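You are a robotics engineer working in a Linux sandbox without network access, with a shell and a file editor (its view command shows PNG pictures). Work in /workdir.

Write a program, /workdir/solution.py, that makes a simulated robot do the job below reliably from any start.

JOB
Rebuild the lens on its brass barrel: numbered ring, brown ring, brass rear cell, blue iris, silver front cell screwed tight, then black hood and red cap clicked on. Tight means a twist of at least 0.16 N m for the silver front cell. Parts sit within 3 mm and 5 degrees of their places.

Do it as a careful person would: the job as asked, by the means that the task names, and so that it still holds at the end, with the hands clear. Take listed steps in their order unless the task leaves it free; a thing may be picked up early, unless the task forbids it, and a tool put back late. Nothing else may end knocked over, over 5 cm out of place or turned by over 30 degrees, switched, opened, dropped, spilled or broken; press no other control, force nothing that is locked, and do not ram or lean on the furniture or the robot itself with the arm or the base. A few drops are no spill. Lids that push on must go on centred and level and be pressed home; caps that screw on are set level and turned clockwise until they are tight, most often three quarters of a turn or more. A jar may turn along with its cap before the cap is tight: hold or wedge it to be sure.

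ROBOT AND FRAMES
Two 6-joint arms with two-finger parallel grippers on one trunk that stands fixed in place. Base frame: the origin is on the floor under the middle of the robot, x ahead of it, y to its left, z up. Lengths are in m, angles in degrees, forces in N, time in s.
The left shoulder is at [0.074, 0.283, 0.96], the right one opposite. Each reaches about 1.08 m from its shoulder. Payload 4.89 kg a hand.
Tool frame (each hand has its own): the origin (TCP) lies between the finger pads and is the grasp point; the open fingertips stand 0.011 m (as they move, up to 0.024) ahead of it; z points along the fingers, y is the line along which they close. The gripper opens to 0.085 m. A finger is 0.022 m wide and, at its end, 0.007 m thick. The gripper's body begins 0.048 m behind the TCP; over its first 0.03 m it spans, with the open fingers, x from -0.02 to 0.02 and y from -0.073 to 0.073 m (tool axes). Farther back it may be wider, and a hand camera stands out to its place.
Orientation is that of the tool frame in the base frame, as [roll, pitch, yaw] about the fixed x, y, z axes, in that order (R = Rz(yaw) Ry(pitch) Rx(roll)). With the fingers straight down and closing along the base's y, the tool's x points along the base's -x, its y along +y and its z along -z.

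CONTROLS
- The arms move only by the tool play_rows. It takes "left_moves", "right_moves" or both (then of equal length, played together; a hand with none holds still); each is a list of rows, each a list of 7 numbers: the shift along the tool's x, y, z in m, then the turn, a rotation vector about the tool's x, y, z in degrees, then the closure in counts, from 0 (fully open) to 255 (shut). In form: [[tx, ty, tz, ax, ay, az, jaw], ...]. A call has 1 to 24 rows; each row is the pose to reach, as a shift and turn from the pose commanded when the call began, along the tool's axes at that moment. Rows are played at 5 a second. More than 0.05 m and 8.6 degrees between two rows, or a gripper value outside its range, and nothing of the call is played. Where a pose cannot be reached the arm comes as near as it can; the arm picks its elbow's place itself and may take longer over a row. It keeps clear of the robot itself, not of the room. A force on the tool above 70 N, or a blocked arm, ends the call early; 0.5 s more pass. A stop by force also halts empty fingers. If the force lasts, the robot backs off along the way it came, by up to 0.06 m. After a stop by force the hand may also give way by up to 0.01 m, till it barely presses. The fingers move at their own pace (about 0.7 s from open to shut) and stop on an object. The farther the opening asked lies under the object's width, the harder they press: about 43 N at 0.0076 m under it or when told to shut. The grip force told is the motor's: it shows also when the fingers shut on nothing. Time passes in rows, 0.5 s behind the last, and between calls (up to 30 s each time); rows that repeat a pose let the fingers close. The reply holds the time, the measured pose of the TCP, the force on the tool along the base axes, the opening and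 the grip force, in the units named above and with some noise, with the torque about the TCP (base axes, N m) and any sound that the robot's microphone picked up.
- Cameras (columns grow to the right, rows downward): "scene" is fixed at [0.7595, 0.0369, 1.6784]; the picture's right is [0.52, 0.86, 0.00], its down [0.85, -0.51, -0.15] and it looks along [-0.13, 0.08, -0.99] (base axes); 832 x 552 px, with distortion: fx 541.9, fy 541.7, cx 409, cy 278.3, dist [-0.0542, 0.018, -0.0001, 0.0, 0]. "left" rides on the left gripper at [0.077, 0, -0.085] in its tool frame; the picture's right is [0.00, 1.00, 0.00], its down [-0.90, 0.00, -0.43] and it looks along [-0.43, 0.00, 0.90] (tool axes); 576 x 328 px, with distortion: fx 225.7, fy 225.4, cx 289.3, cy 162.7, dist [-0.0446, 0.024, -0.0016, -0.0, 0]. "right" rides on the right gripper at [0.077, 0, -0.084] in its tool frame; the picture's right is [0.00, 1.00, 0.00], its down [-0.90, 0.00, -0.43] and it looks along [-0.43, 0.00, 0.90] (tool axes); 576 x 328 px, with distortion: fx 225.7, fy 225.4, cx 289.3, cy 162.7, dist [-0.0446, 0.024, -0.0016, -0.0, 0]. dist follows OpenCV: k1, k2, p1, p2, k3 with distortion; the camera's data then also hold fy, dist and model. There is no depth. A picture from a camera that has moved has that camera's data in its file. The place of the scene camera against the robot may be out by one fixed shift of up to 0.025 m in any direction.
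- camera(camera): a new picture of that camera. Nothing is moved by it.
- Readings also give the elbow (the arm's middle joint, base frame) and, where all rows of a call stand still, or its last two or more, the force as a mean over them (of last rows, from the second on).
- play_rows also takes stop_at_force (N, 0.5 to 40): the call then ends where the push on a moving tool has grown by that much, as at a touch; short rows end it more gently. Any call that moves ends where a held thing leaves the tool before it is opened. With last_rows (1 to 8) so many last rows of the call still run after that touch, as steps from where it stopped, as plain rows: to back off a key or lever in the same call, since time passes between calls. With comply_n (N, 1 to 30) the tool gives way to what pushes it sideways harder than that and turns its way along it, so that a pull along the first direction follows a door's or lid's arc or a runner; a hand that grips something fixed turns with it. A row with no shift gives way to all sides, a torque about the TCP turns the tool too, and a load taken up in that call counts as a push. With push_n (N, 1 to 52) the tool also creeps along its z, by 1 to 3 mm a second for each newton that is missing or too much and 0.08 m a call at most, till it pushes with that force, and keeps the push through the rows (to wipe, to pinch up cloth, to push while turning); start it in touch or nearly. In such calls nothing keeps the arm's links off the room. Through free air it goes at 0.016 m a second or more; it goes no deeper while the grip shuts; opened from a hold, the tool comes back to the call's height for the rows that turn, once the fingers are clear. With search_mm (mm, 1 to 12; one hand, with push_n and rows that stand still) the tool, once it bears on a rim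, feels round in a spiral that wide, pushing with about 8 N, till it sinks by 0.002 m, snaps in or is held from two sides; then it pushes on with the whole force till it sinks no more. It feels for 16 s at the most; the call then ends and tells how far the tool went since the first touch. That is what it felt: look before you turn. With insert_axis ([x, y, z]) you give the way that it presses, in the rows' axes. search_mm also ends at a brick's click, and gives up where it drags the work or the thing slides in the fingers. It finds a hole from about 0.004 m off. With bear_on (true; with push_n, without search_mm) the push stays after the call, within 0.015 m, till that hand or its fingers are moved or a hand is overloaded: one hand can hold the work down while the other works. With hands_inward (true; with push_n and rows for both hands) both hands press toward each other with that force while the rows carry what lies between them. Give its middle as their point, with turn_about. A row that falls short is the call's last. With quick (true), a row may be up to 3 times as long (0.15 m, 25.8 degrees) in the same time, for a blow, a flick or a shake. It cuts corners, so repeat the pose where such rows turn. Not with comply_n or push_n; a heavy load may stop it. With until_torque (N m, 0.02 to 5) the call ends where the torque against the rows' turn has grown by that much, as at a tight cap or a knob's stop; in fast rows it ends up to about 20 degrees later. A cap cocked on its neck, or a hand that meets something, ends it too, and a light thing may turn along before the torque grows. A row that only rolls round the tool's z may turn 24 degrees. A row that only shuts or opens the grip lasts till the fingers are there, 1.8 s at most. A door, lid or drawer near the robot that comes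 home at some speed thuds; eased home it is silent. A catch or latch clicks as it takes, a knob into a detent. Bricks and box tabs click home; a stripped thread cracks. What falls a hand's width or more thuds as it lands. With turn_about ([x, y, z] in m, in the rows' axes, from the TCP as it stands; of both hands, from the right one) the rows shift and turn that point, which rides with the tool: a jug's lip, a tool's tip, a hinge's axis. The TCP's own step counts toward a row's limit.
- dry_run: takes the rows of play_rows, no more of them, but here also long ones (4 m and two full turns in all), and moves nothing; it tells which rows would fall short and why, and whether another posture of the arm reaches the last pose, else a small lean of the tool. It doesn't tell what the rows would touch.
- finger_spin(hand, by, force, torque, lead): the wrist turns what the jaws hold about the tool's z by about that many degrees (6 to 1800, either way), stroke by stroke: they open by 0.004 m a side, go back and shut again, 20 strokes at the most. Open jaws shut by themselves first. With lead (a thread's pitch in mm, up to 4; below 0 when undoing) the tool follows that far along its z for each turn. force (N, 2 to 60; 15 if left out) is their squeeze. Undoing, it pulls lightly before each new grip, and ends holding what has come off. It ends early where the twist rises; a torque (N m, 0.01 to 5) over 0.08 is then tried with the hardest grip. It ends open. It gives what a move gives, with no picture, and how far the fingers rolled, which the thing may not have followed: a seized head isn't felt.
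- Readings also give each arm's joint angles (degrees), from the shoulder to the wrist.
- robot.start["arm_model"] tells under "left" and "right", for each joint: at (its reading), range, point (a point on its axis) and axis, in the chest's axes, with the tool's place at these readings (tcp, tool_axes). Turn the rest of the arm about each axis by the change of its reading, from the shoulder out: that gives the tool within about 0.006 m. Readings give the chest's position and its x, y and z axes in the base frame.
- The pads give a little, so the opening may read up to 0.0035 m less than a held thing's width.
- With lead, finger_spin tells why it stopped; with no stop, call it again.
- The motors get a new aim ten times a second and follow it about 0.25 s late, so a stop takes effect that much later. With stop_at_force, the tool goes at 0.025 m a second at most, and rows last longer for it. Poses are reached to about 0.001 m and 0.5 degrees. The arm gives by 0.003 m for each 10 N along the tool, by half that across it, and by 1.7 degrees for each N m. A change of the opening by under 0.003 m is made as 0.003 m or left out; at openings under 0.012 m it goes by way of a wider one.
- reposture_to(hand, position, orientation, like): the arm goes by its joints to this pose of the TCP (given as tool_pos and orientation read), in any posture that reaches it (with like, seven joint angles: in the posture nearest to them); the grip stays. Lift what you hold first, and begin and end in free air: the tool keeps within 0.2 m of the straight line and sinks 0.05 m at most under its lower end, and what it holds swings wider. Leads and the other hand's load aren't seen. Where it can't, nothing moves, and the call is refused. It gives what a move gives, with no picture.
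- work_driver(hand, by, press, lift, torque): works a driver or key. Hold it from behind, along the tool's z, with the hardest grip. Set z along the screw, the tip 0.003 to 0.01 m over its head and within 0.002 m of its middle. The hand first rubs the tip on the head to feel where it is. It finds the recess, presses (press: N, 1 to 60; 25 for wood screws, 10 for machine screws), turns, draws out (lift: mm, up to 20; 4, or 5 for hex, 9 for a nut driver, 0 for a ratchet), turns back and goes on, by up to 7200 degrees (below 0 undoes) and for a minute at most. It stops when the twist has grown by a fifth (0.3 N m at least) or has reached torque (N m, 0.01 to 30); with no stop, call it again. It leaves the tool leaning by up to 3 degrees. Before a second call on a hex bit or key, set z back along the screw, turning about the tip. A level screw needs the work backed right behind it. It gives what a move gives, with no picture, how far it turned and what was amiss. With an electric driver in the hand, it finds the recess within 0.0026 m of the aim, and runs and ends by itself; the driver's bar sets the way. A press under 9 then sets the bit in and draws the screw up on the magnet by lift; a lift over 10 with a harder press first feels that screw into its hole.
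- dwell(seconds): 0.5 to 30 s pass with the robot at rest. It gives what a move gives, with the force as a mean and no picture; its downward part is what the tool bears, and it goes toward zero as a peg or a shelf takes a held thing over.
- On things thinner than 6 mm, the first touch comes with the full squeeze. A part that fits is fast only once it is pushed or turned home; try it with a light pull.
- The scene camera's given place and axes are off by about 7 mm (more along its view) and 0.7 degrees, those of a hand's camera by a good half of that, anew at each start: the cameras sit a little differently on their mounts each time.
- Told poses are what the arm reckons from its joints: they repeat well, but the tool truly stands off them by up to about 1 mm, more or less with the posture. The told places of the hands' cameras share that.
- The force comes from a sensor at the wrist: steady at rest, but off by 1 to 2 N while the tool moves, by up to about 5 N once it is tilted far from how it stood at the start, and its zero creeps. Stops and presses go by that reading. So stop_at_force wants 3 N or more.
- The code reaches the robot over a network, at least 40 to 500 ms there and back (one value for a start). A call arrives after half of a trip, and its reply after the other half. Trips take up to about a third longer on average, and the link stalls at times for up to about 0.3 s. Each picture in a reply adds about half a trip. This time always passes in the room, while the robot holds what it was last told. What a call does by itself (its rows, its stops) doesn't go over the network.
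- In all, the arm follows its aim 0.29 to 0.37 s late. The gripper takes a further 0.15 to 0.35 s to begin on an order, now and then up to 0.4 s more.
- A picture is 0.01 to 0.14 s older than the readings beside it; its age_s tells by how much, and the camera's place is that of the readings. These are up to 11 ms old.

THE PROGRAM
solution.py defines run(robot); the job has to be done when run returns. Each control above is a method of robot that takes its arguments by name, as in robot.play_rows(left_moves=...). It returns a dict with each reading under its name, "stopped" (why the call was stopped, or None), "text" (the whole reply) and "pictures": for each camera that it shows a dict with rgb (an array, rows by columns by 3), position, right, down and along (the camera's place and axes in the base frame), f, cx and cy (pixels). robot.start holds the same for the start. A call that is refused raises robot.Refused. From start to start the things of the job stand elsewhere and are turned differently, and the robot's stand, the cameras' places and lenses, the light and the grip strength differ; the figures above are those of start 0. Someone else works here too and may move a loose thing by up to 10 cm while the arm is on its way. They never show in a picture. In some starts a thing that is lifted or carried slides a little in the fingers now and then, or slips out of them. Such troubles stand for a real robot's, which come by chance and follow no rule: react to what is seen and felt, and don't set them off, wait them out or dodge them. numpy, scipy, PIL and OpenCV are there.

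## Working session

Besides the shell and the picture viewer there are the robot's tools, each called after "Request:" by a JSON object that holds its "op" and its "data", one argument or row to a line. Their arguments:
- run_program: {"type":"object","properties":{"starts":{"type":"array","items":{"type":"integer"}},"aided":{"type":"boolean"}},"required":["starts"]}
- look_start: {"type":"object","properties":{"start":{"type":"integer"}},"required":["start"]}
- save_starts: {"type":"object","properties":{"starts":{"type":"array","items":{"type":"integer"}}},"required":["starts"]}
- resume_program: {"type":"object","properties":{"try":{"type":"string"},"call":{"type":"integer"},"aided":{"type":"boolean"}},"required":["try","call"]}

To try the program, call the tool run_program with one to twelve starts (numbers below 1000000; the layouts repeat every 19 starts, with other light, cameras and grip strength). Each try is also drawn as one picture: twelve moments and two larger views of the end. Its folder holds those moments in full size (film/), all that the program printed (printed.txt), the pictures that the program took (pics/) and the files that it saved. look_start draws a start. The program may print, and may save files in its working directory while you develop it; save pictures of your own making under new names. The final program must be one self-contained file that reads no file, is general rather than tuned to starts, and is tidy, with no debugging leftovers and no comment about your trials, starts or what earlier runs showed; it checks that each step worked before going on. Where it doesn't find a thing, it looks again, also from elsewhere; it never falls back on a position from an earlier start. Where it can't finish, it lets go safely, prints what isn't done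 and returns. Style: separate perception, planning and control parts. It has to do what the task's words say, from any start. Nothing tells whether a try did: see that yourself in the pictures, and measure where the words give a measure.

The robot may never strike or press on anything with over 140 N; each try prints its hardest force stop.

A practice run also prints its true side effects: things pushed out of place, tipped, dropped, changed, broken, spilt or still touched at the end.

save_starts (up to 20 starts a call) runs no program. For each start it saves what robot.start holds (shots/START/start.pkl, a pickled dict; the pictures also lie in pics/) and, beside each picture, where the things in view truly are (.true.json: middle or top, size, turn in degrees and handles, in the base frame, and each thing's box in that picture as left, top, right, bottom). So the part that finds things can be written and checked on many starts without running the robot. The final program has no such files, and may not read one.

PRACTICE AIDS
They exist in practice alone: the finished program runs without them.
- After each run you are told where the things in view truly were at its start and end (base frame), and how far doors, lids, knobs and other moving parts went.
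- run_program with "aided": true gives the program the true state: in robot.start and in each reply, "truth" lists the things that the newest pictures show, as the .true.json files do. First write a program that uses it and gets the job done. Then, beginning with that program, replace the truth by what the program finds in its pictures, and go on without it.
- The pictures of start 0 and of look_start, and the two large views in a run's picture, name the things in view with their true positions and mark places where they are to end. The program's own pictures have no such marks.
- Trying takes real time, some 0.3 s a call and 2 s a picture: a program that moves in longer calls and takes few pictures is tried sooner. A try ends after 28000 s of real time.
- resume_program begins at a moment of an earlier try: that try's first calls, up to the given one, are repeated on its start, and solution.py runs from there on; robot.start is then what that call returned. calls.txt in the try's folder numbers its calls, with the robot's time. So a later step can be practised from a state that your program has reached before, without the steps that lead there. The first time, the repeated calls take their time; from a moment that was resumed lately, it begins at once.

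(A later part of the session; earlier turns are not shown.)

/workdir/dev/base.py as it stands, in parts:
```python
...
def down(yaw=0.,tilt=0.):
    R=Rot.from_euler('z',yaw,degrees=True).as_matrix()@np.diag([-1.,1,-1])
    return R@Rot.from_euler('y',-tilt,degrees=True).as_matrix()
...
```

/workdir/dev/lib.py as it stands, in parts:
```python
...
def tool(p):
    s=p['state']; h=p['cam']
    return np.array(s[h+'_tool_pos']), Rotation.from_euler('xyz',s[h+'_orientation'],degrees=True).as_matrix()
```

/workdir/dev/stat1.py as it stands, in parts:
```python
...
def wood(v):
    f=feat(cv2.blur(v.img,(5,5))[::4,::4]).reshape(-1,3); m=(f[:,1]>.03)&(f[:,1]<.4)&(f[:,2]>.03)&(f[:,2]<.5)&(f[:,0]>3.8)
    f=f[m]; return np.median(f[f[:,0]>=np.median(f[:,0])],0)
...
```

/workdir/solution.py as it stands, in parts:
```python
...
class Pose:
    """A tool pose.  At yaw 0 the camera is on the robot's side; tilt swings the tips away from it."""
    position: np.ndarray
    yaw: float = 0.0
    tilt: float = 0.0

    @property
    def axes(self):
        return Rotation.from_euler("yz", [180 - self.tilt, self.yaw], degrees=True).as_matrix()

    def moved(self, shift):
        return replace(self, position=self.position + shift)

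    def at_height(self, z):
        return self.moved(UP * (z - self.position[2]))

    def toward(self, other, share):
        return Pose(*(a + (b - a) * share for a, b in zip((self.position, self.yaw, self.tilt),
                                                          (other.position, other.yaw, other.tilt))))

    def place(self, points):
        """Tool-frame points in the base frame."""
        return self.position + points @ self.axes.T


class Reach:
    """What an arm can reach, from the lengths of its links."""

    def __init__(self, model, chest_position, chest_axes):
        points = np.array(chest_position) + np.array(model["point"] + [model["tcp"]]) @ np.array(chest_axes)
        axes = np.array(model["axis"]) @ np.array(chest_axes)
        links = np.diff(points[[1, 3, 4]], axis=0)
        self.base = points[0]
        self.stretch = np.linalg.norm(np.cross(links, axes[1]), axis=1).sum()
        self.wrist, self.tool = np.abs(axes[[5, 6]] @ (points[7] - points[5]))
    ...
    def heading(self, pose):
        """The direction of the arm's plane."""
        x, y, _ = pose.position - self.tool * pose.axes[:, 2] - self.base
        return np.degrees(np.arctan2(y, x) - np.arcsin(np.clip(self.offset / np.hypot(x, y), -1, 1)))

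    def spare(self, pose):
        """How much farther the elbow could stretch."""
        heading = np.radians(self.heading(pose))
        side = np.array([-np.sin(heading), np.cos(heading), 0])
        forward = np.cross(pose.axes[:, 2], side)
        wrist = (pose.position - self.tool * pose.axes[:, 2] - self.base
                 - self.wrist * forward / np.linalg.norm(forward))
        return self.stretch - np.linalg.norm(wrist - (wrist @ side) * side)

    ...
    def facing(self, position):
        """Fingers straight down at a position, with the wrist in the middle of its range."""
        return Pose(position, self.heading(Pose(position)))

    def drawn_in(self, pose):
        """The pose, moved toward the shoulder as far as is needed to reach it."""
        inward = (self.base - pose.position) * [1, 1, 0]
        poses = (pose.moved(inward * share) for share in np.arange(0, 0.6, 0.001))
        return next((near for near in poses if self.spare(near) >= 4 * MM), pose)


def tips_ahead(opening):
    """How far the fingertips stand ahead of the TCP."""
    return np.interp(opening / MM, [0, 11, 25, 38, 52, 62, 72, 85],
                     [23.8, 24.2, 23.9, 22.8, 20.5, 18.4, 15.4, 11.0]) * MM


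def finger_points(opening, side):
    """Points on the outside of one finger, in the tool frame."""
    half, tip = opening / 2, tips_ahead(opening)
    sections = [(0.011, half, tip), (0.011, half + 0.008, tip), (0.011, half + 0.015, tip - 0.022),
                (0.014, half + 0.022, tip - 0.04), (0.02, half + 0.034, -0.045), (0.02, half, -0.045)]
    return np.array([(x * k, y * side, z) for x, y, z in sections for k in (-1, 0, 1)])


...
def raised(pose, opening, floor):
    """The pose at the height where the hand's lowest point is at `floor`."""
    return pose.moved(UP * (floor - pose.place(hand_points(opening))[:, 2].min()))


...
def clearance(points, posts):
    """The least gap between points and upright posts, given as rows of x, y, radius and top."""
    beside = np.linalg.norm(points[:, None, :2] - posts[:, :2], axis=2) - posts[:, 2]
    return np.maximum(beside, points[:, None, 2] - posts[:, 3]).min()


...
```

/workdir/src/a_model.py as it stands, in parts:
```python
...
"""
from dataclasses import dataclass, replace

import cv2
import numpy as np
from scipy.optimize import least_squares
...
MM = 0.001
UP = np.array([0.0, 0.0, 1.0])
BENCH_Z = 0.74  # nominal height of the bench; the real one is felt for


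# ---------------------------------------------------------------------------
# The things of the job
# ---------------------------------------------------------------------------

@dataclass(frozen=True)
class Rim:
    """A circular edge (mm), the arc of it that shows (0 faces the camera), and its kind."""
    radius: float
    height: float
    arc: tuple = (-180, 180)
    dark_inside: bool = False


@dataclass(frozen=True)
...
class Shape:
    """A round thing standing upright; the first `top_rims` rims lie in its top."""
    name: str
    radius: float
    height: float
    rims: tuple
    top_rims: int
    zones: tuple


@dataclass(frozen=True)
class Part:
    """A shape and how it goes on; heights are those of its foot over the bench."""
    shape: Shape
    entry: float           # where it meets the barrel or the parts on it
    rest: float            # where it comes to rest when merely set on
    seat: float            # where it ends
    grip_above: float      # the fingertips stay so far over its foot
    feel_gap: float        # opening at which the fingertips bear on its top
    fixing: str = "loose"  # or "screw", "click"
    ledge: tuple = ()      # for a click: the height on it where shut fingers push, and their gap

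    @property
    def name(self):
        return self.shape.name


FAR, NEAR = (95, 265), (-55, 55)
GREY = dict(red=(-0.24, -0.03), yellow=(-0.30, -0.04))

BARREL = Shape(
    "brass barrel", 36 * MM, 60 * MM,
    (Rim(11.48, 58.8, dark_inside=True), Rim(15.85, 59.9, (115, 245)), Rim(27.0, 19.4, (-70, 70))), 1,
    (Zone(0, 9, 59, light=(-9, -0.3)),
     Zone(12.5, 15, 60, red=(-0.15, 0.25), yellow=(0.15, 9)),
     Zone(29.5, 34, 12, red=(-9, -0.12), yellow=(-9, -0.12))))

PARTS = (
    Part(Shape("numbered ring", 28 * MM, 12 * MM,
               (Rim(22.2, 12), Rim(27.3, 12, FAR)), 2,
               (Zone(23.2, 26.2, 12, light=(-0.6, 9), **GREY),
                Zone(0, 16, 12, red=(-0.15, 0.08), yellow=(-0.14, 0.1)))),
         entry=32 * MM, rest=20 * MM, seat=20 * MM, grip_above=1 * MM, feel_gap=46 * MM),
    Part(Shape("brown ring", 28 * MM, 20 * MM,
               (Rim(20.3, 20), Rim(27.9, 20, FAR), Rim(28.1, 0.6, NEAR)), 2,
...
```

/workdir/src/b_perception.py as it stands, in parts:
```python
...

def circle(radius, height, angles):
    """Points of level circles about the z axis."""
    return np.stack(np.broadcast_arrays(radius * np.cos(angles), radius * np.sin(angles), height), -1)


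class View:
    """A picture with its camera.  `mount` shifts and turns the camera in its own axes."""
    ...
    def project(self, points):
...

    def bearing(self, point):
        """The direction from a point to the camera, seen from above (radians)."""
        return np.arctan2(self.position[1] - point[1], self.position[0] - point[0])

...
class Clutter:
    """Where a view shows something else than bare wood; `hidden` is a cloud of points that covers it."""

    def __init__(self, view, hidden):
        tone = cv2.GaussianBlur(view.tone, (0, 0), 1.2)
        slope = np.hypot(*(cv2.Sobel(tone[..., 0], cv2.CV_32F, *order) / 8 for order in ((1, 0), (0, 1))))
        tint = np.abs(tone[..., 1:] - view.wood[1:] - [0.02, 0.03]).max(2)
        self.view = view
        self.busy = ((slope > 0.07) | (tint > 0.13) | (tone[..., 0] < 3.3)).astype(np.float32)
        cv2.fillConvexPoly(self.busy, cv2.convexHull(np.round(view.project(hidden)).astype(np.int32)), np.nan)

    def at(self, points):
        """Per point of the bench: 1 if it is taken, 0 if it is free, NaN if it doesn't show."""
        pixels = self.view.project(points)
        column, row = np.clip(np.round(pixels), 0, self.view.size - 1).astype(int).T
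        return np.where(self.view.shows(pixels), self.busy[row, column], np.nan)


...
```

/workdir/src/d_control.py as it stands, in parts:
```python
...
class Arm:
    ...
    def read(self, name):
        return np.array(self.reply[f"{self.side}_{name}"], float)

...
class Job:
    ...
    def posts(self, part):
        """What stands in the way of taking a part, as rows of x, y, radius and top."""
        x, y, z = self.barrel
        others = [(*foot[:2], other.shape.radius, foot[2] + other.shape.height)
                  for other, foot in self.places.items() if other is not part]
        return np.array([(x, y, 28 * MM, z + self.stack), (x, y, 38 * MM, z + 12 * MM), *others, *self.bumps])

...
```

View /workdir/runs/013_start4/film.png

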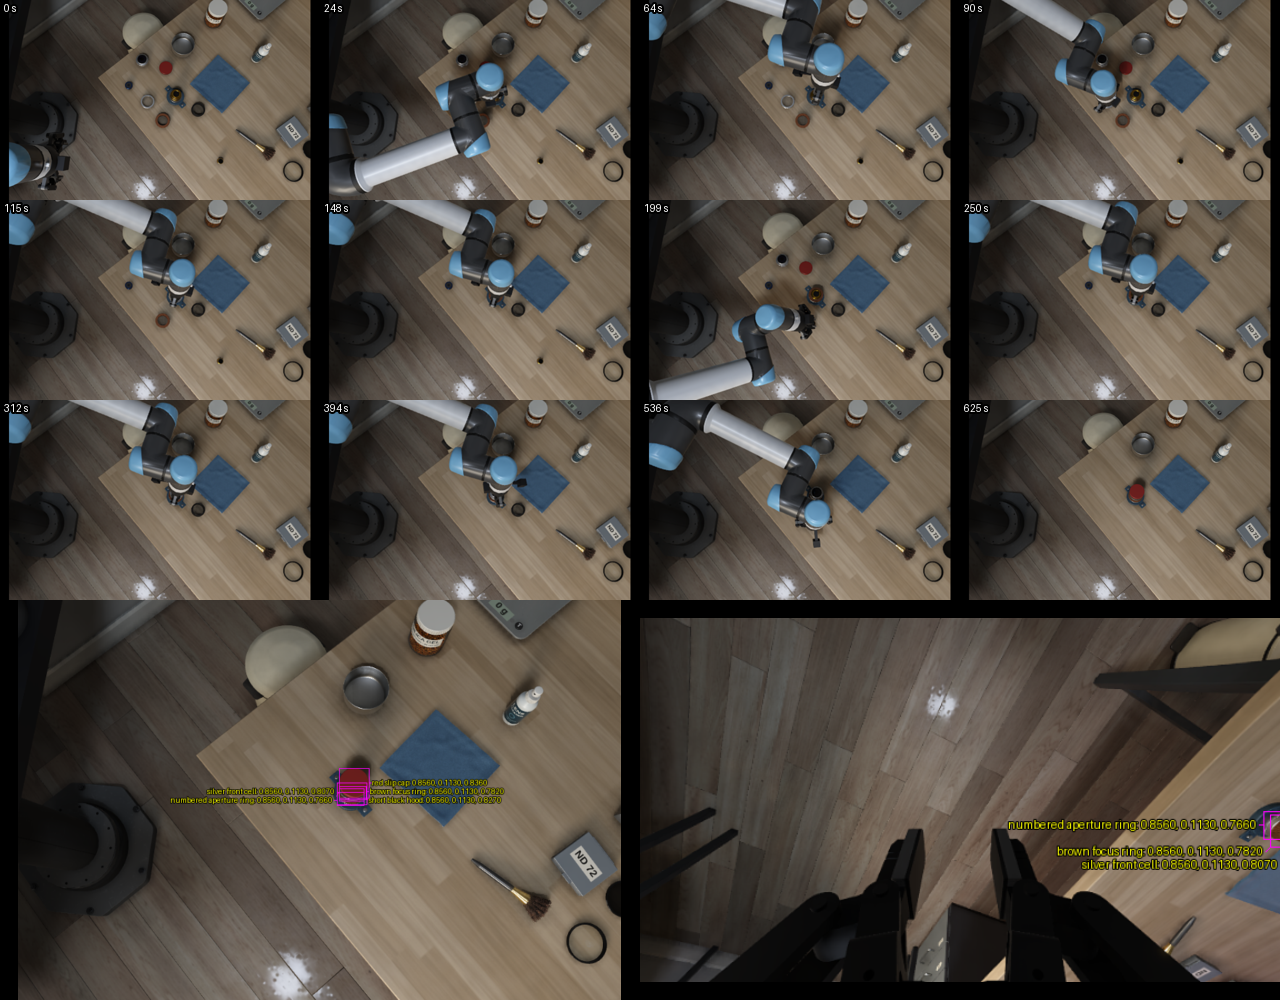

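```bash
cd /workdir && cp -r src src_v1
cat > src/c_planning.py <<'E'
# ---------------------------------------------------------------------------
# Planning
# ---------------------------------------------------------------------------

WIDEST = 85 * MM
GRIP_MARGIN = 13 * MM
FINGER_HALF_WIDTH = 11 * MM
TILTS = range(-50, 41, 5)  # beyond these the wrist or the camera would meet the bench


@dataclass(frozen=True)
class Pose:
    """A tool pose.  At yaw 0 the camera is on the robot's side; tilt swings the tips away from it."""
    position: np.ndarray
    yaw: float = 0.0
    tilt: float = 0.0

    @cached_property
    def axes(self):
        return Rotation.from_euler("yz", [180 - self.tilt, self.yaw], degrees=True).as_matrix()

    def moved(self, shift):
        return replace(self, position=self.position + shift)

    def turned(self, angle):
        return replace(self, yaw=self.yaw + angle)

    def toward(self, other, share):
        return Pose(*(a + (b - a) * share for a, b in zip((self.position, self.yaw, self.tilt),
                                                          (other.position, other.yaw, other.tilt))))

    def place(self, points):
        """Tool-frame points in the base frame."""
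        return self.position + points @ self.axes.T


class Reach:
    """What an arm can reach, from the lengths of its links."""

    def __init__(self, model, chest_position, chest_axes):
        points = np.array(chest_position) + np.array(model["point"] + [model["tcp"]]) @ np.array(chest_axes)
        axes = np.array(model["axis"]) @ np.array(chest_axes)
        links = np.diff(points[[1, 3, 4]], axis=0)
        self.base = points[0]
        self.stretch = np.linalg.norm(np.cross(links, axes[1]), axis=1).sum()
        self.wrist, self.tool = np.abs(axes[[5, 6]] @ (points[7] - points[5]))
        self.offset = (points[6] - points[0]) @ axes[1]
        self.roll_limit = min(np.abs(model["range"][6])) - 8

    def heading(self, pose):
        """The direction of the arm's plane."""
        x, y, _ = pose.position - self.tool * pose.axes[:, 2] - self.base
        return np.degrees(np.arctan2(y, x) - np.arcsin(np.clip(self.offset / np.hypot(x, y), -1, 1)))

    def wrist_joints(self, pose):
        """The middles of the wrist's joints, from the hand to the forearm."""
        heading = np.radians(self.heading(pose))
        side = np.array([-np.sin(heading), np.cos(heading), 0])
        forward = np.cross(pose.axes[:, 2], side)
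        outer = pose.position - self.tool * pose.axes[:, 2]
        inner = outer - self.wrist * forward / np.linalg.norm(forward)
        return np.array([outer, inner, inner - self.offset * side])

    def spare(self, pose):
        """How much farther the elbow could stretch."""
        return self.stretch - np.linalg.norm(self.wrist_joints(pose)[2] - self.base)

    def allows(self, pose, spare=8 * MM):
        outer, inner, _ = self.wrist_joints(pose)
        roll = np.degrees(np.arccos(np.clip(pose.axes[:, 0] @ (inner - outer) / self.wrist, -1, 1)))
        return roll <= self.roll_limit and self.spare(pose) >= spare

    def unwound(self, pose):
        """The same pose, with its yaw within half a turn of the arm's plane."""
        return pose.turned(-360 * round((pose.yaw - self.heading(pose)) / 360))

    def facing(self, position):
        """Fingers straight down at a position, with the wrist in the middle of its range."""
        return Pose(position, self.heading(Pose(position)))

    def drawn_in(self, pose):
        """The pose, moved toward the shoulder as far as is needed to reach it."""
        inward = (self.base - pose.position) * [1, 1, 0]
        poses = (pose.moved(inward * share) for share in np.arange(0, 0.6, 0.002))
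        return next((near for near in poses if self.spare(near) >= 4 * MM), pose)


def tips_ahead(opening):
    """How far the fingertips stand ahead of the TCP."""
    return np.interp(opening / MM, [0, 11, 25, 38, 52, 62, 72, 85],
                     [23.8, 24.2, 23.9, 22.8, 20.5, 18.4, 15.4, 11.0]) * MM


def finger_points(opening, side):
    """Points on the outside of one finger, in the tool frame."""
    half, tip = opening / 2, tips_ahead(opening)
    sections = [(0.011, half, tip), (0.011, half + 0.008, tip), (0.011, half + 0.015, tip - 0.022),
                (0.014, half + 0.022, tip - 0.04), (0.02, half + 0.034, -0.045), (0.02, half, -0.045)]
    return np.array([(x * k, y * side, z) for x, y, z in sections for k in (-1, 0, 1)])


def hand_points(opening):
    """Points on the hand and its camera, in the tool frame."""
    camera = [(x, y, z) for x, z in ((0.055, -0.08), (0.1, -0.068)) for y in (-0.025, 0, 0.025)]
    body = [circle(0.042, z, np.radians(np.arange(0, 360, 45))) for z in (-0.06, -0.1, -0.14, -0.18)]
    return np.vstack([finger_points(opening, 1), finger_points(opening, -1), camera, *body])


def raised(pose, opening, floor):
    """The pose at the height where the hand's lowest point is at `floor`."""
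    return pose.moved(UP * (floor - pose.place(hand_points(opening))[:, 2].min()))


def clearance(points, posts):
    """The least gap between points and upright posts, given as rows of x, y, radius and top."""
    beside = np.linalg.norm(points[:, None, :2] - posts[:, :2], axis=2) - posts[:, 2]
    return np.maximum(beside, points[:, None, 2] - posts[:, 3]).min()


@lru_cache(maxsize=None)
def best_hold(shape, above, lean, tilts):
    """Where in the tool frame a part's middle lies best between the pads.

    The part leans by `lean` against the tool.  With the part on the bench and
    the tool at any of `tilts`, the fingertips stay `above` the bench.
    """
    tip = tips_ahead(2 * shape.radius)
    x, z = (grid.reshape(-1, 1) * MM for grid in np.meshgrid(np.arange(-15, 15.5), np.arange(-15, 15, 0.25)))
    line = np.linspace(-0.5, 0.5, 15) * shape.height
    inside = np.minimum(FINGER_HALF_WIDTH - np.abs(x + line * sind(lean)), line * cosd(lean) - z)
    merit = inside.clip(0, 6 * MM).mean(1, keepdims=True) - 0.01 * np.hypot(x, z)
    for tilt in tilts:
        corner = shape.middle_height(lean + tilt) + x * sind(tilt) + z * cosd(tilt) - FINGER_HALF_WIDTH * abs(sind(tilt))
        merit[corner < above - 0.1 * MM] = -np.inf
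    best = np.argmax(merit)
    return np.array([x[best, 0], 0, tip + z[best, 0]])


def quarter_turns(lean):
    """Tilts for taking and for putting down that bring a part a quarter turn nearer to upright.

    A part that lies on its side tips over the last bit by itself.
    """
    for tilt in TILTS:
        end = int(np.clip(tilt - 90 * np.sign(lean), TILTS[0], TILTS[-1]))
        if abs(end - tilt) >= (70 if abs(lean) == 90 else 90):
            yield tilt, end


@dataclass(frozen=True)
class Grasp:
    """How an arm takes a part, how the part then sits in the hand, and the tilt for putting it down."""
    side: str
    pose: Pose
    hold: np.ndarray
    lean: float
    end_tilt: float
    cost: float


class Planner:
    """Chooses how to take a part and where to put it down, among known posts and seen clutter."""

    DETOUR = 3  # what one more putting down costs

    def __init__(self, part, reaches, fitters, posts, clutter, bench_z):
        self.part, self.shape = part, part.shape
        self.reaches, self.fitters = reaches, fitters
        self.posts, self.clutter, self.bench_z = posts, clutter, bench_z
        self.hand = hand_points(2 * self.shape.radius + GRIP_MARGIN)

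    def cost(self, side, pose):
        """How awkward and crowded a pose is; infinite where it cannot be reached and lifted from."""
        reach = self.reaches[side]
        if not (reach.allows(pose) and reach.allows(pose.moved(UP * 40 * MM))):
            return np.inf
        housing = np.vstack([circle(0.05, -0.035, np.radians(np.arange(0, 360, 60))), -0.06 * UP])
        points = np.vstack([pose.place(self.hand), *(joint + housing for joint in reach.wrist_joints(pose))])
        heights = points[:, 2] - self.bench_z
        if heights.min() < 0:
            return np.inf
        seen = np.nan_to_num(self.clutter.at(points - np.outer(heights, UP)), nan=0.15)
        risk = np.where(heights < 45 * MM, 1 / (1 + heights / (20 * MM)), 0.15 * (heights < 0.15))
        gap = clearance(points, self.posts)
        return (4 * max(0, 1 - gap / (20 * MM)) + 20 * (gap < 3 * MM) + 0.3 * seen @ risk
                + 0.01 * abs(pose.tilt) + 0.002 * abs(pose.yaw - reach.heading(pose)))

    def pose_at(self, side, placing, hold, tilt):
        pose = Pose(placing.middle(self.shape), placing.yaw, tilt)
        return self.reaches[side].unwound(pose.moved(-pose.axes @ hold))

    def grasps(self, sides, placing, above, tilts_for):
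        """The reachable grasps with the pairs of tilts that tilts_for(lean) gives."""
        for side, variant in product(sides, placing.variants()):
            for tilt, end in tilts_for(variant.lean):
                hold = best_hold(self.shape, above, variant.lean - tilt, (tilt, end))
                pose = self.pose_at(side, variant, hold, tilt)
                cost = self.cost(side, pose)
                if cost < np.inf:
                    yield Grasp(side, pose, hold, variant.lean - tilt, end, cost)

    def fitting_grasps(self, placing):
        """Grasps from which the part can go on the barrel."""
        return list(self.grasps(self.fitters, placing, self.part.grip_above, lambda lean: [] if lean else [(0, 0)]))

    def turning_grasps(self, placing):
        return list(self.grasps(self.reaches, placing, 2 * MM, quarter_turns))

    def shifting_grasps(self, placing):
        shifts = self.grasps(self.reaches, placing, 2 * MM, lambda lean: zip(TILTS, TILTS))
        return [replace(grasp, cost=grasp.cost + self.DETOUR) for grasp in shifts]

    def free_spots(self, region, count=10):
        """Well spread spots of bare wood within the convex hull of `region`, the roomiest first."""
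        hull = cv2.convexHull(region[:, :2].astype(np.float32))
        patch = circle(np.linspace(0, self.shape.radius + 12 * MM, 6)[:, None], 0.0,
                       np.radians(np.arange(0, 360, 15))).reshape(-1, 3)
        rated = []
        for x, y in product(*(np.arange(values.min(), values.max(), 10 * MM) for values in region.T[:2])):
            spot = np.array([x, y, self.bench_z])
            gap = clearance(spot[None], self.posts) - self.shape.radius
            inside = cv2.pointPolygonTest(hull, (float(x), float(y)), True)
            if gap > 15 * MM and inside > -5 * MM:
                taken = np.nan_to_num(self.clutter.at(spot + patch), nan=0.2).mean()
                rated += [(min(gap, 60 * MM) + inside / 2 - taken, spot)] * bool(taken < 0.08)
        spots = []
        for _, spot in sorted(rated, key=lambda option: -option[0]):
            if len(spots) < count and all(np.linalg.norm(spot - other) > 30 * MM for other in spots):
                spots.append(spot)
        return spots

    def putting_down(self, grasp, spots):
        """The pose that puts the held part where it is best taken on from, and how it then rests."""
        lean = grasp.lean + grasp.end_tilt
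        settled = 90 * round(lean / 90)

        @lru_cache(maxsize=None)
        def outlook(index, yaw):
            placing = Placing(spots[index], settled, yaw)
            return min([later.cost for later in self.fitting_grasps(placing) + self.turning_grasps(placing)],
                       default=15 if settled else np.inf)

        options = []
        for (index, spot), yaw in product(enumerate(spots), YAWS):
            pose = self.pose_at(grasp.side, Placing(spot, lean, yaw), grasp.hold, grasp.end_tilt)
            cost = self.cost(grasp.side, pose) + 0.1 * index + 2 * np.linalg.norm(pose.position - grasp.pose.position)
            if cost < 20:
                options.append((cost + outlook(index, yaw * (abs(settled) == 90)), pose, Placing(spot, settled, yaw)))
        cost, pose, placing = min(options, key=lambda option: option[0], default=(np.inf, None, None))
        return (pose, placing) if cost < np.inf else None
E
python3 - <<'E'
p='/workdir/src/a_model.py'; s=open(p).read()
s=s.replace('''from dataclasses import dataclass, replace
''','''from dataclasses import dataclass, replace
from functools import cached_property, lru_cache
from itertools import product
''')
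s=s.replace('''BENCH_Z = 0.74  # nominal height of the bench; the real one is felt for
''','''BENCH_Z = 0.74  # nominal height of the bench; the real one is felt for
YAWS = range(0, 360, 15)


def sind(angle):
    return np.sin(np.radians(angle))


def cosd(angle):
    return np.cos(np.radians(angle))


def circle(radius, height, angles):
    """Points of level circles about the z axis, at angles in radians."""
    return np.stack(np.broadcast_arrays(radius * np.cos(angles), radius * np.sin(angles), height), -1)
''')
s=s.replace('''    top_rims: int
    zones: tuple

''','''    top_rims: int
    zones: tuple

    def middle_height(self, lean):
        """How high its middle is when it touches the bench with its axis leaning."""
        return self.height / 2 * abs(cosd(lean)) + self.radius * abs(sind(lean))


@dataclass(frozen=True)
class Placing:
    """How a thing rests: upright (lean 0), on its side (90) or upside down (180).

    `spot` is the point of the bench under its middle.  Its top leans away from the direction `yaw`.
    """
    spot: np.ndarray
    lean: float = 0
    yaw: float = 0

    @property
    def axes(self):
        return Rotation.from_euler("yz", [-self.lean, self.yaw], degrees=True).as_matrix()

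    def middle(self, shape):
        return self.spot + UP * shape.middle_height(self.lean)

    def outline(self, shape, margin=0.0):
        """Points that wrap the thing."""
        angles = np.radians(np.arange(0, 360, 15))
        ends = [circle(shape.radius + margin, end * (shape.height / 2 + margin), angles) for end in (-1, 1)]
        return self.middle(shape) + np.vstack(ends) @ self.axes.T

    def variants(self):
        """The same placing, told by every yaw that can tell it."""
        if abs(self.lean) == 90:
            return [self, Placing(self.spot, -self.lean, self.yaw + 180)]
        return [Placing(self.spot, lean, yaw) for lean in sorted({self.lean, -self.lean}) for yaw in YAWS]

''')
open(p,'w').write(s)
p='/workdir/src/b_perception.py'; s=open(p).read()
s=s.replace('''def circle(radius, height, angles):
    """Points of level circles about the z axis."""
    return np.stack(np.broadcast_arrays(radius * np.cos(angles), radius * np.sin(angles), height), -1)


''','')
s=s.replace('''    """Where a view shows something else than bare wood; `hidden` is a cloud of points that covers it."""

    def __init__(self, view, hidden):''','''    """Where a view shows something else than bare wood."""

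    def __init__(self, view):''')
s=s.replace('''        cv2.fillConvexPoly(self.busy, cv2.convexHull(np.round(view.project(hidden)).astype(np.int32)), np.nan)
''','''
    def without(self, shape, placing):
        """Leave out a thing whose place is known."""
        cv2.fillConvexPoly(self.busy, self.view.hull(placing.outline(shape, 4 * MM)), 0)
        return self
''')
s=s.replace('''    def bearing(self, point):''','''    def hull(self, points):
        """The polygon of pixels that a cloud of points covers."""
        return cv2.convexHull(np.round(self.project(points)).astype(np.int32))

    def bearing(self, point):''')
open(p,'w').write(s)
E
```

```text
(no output)
```

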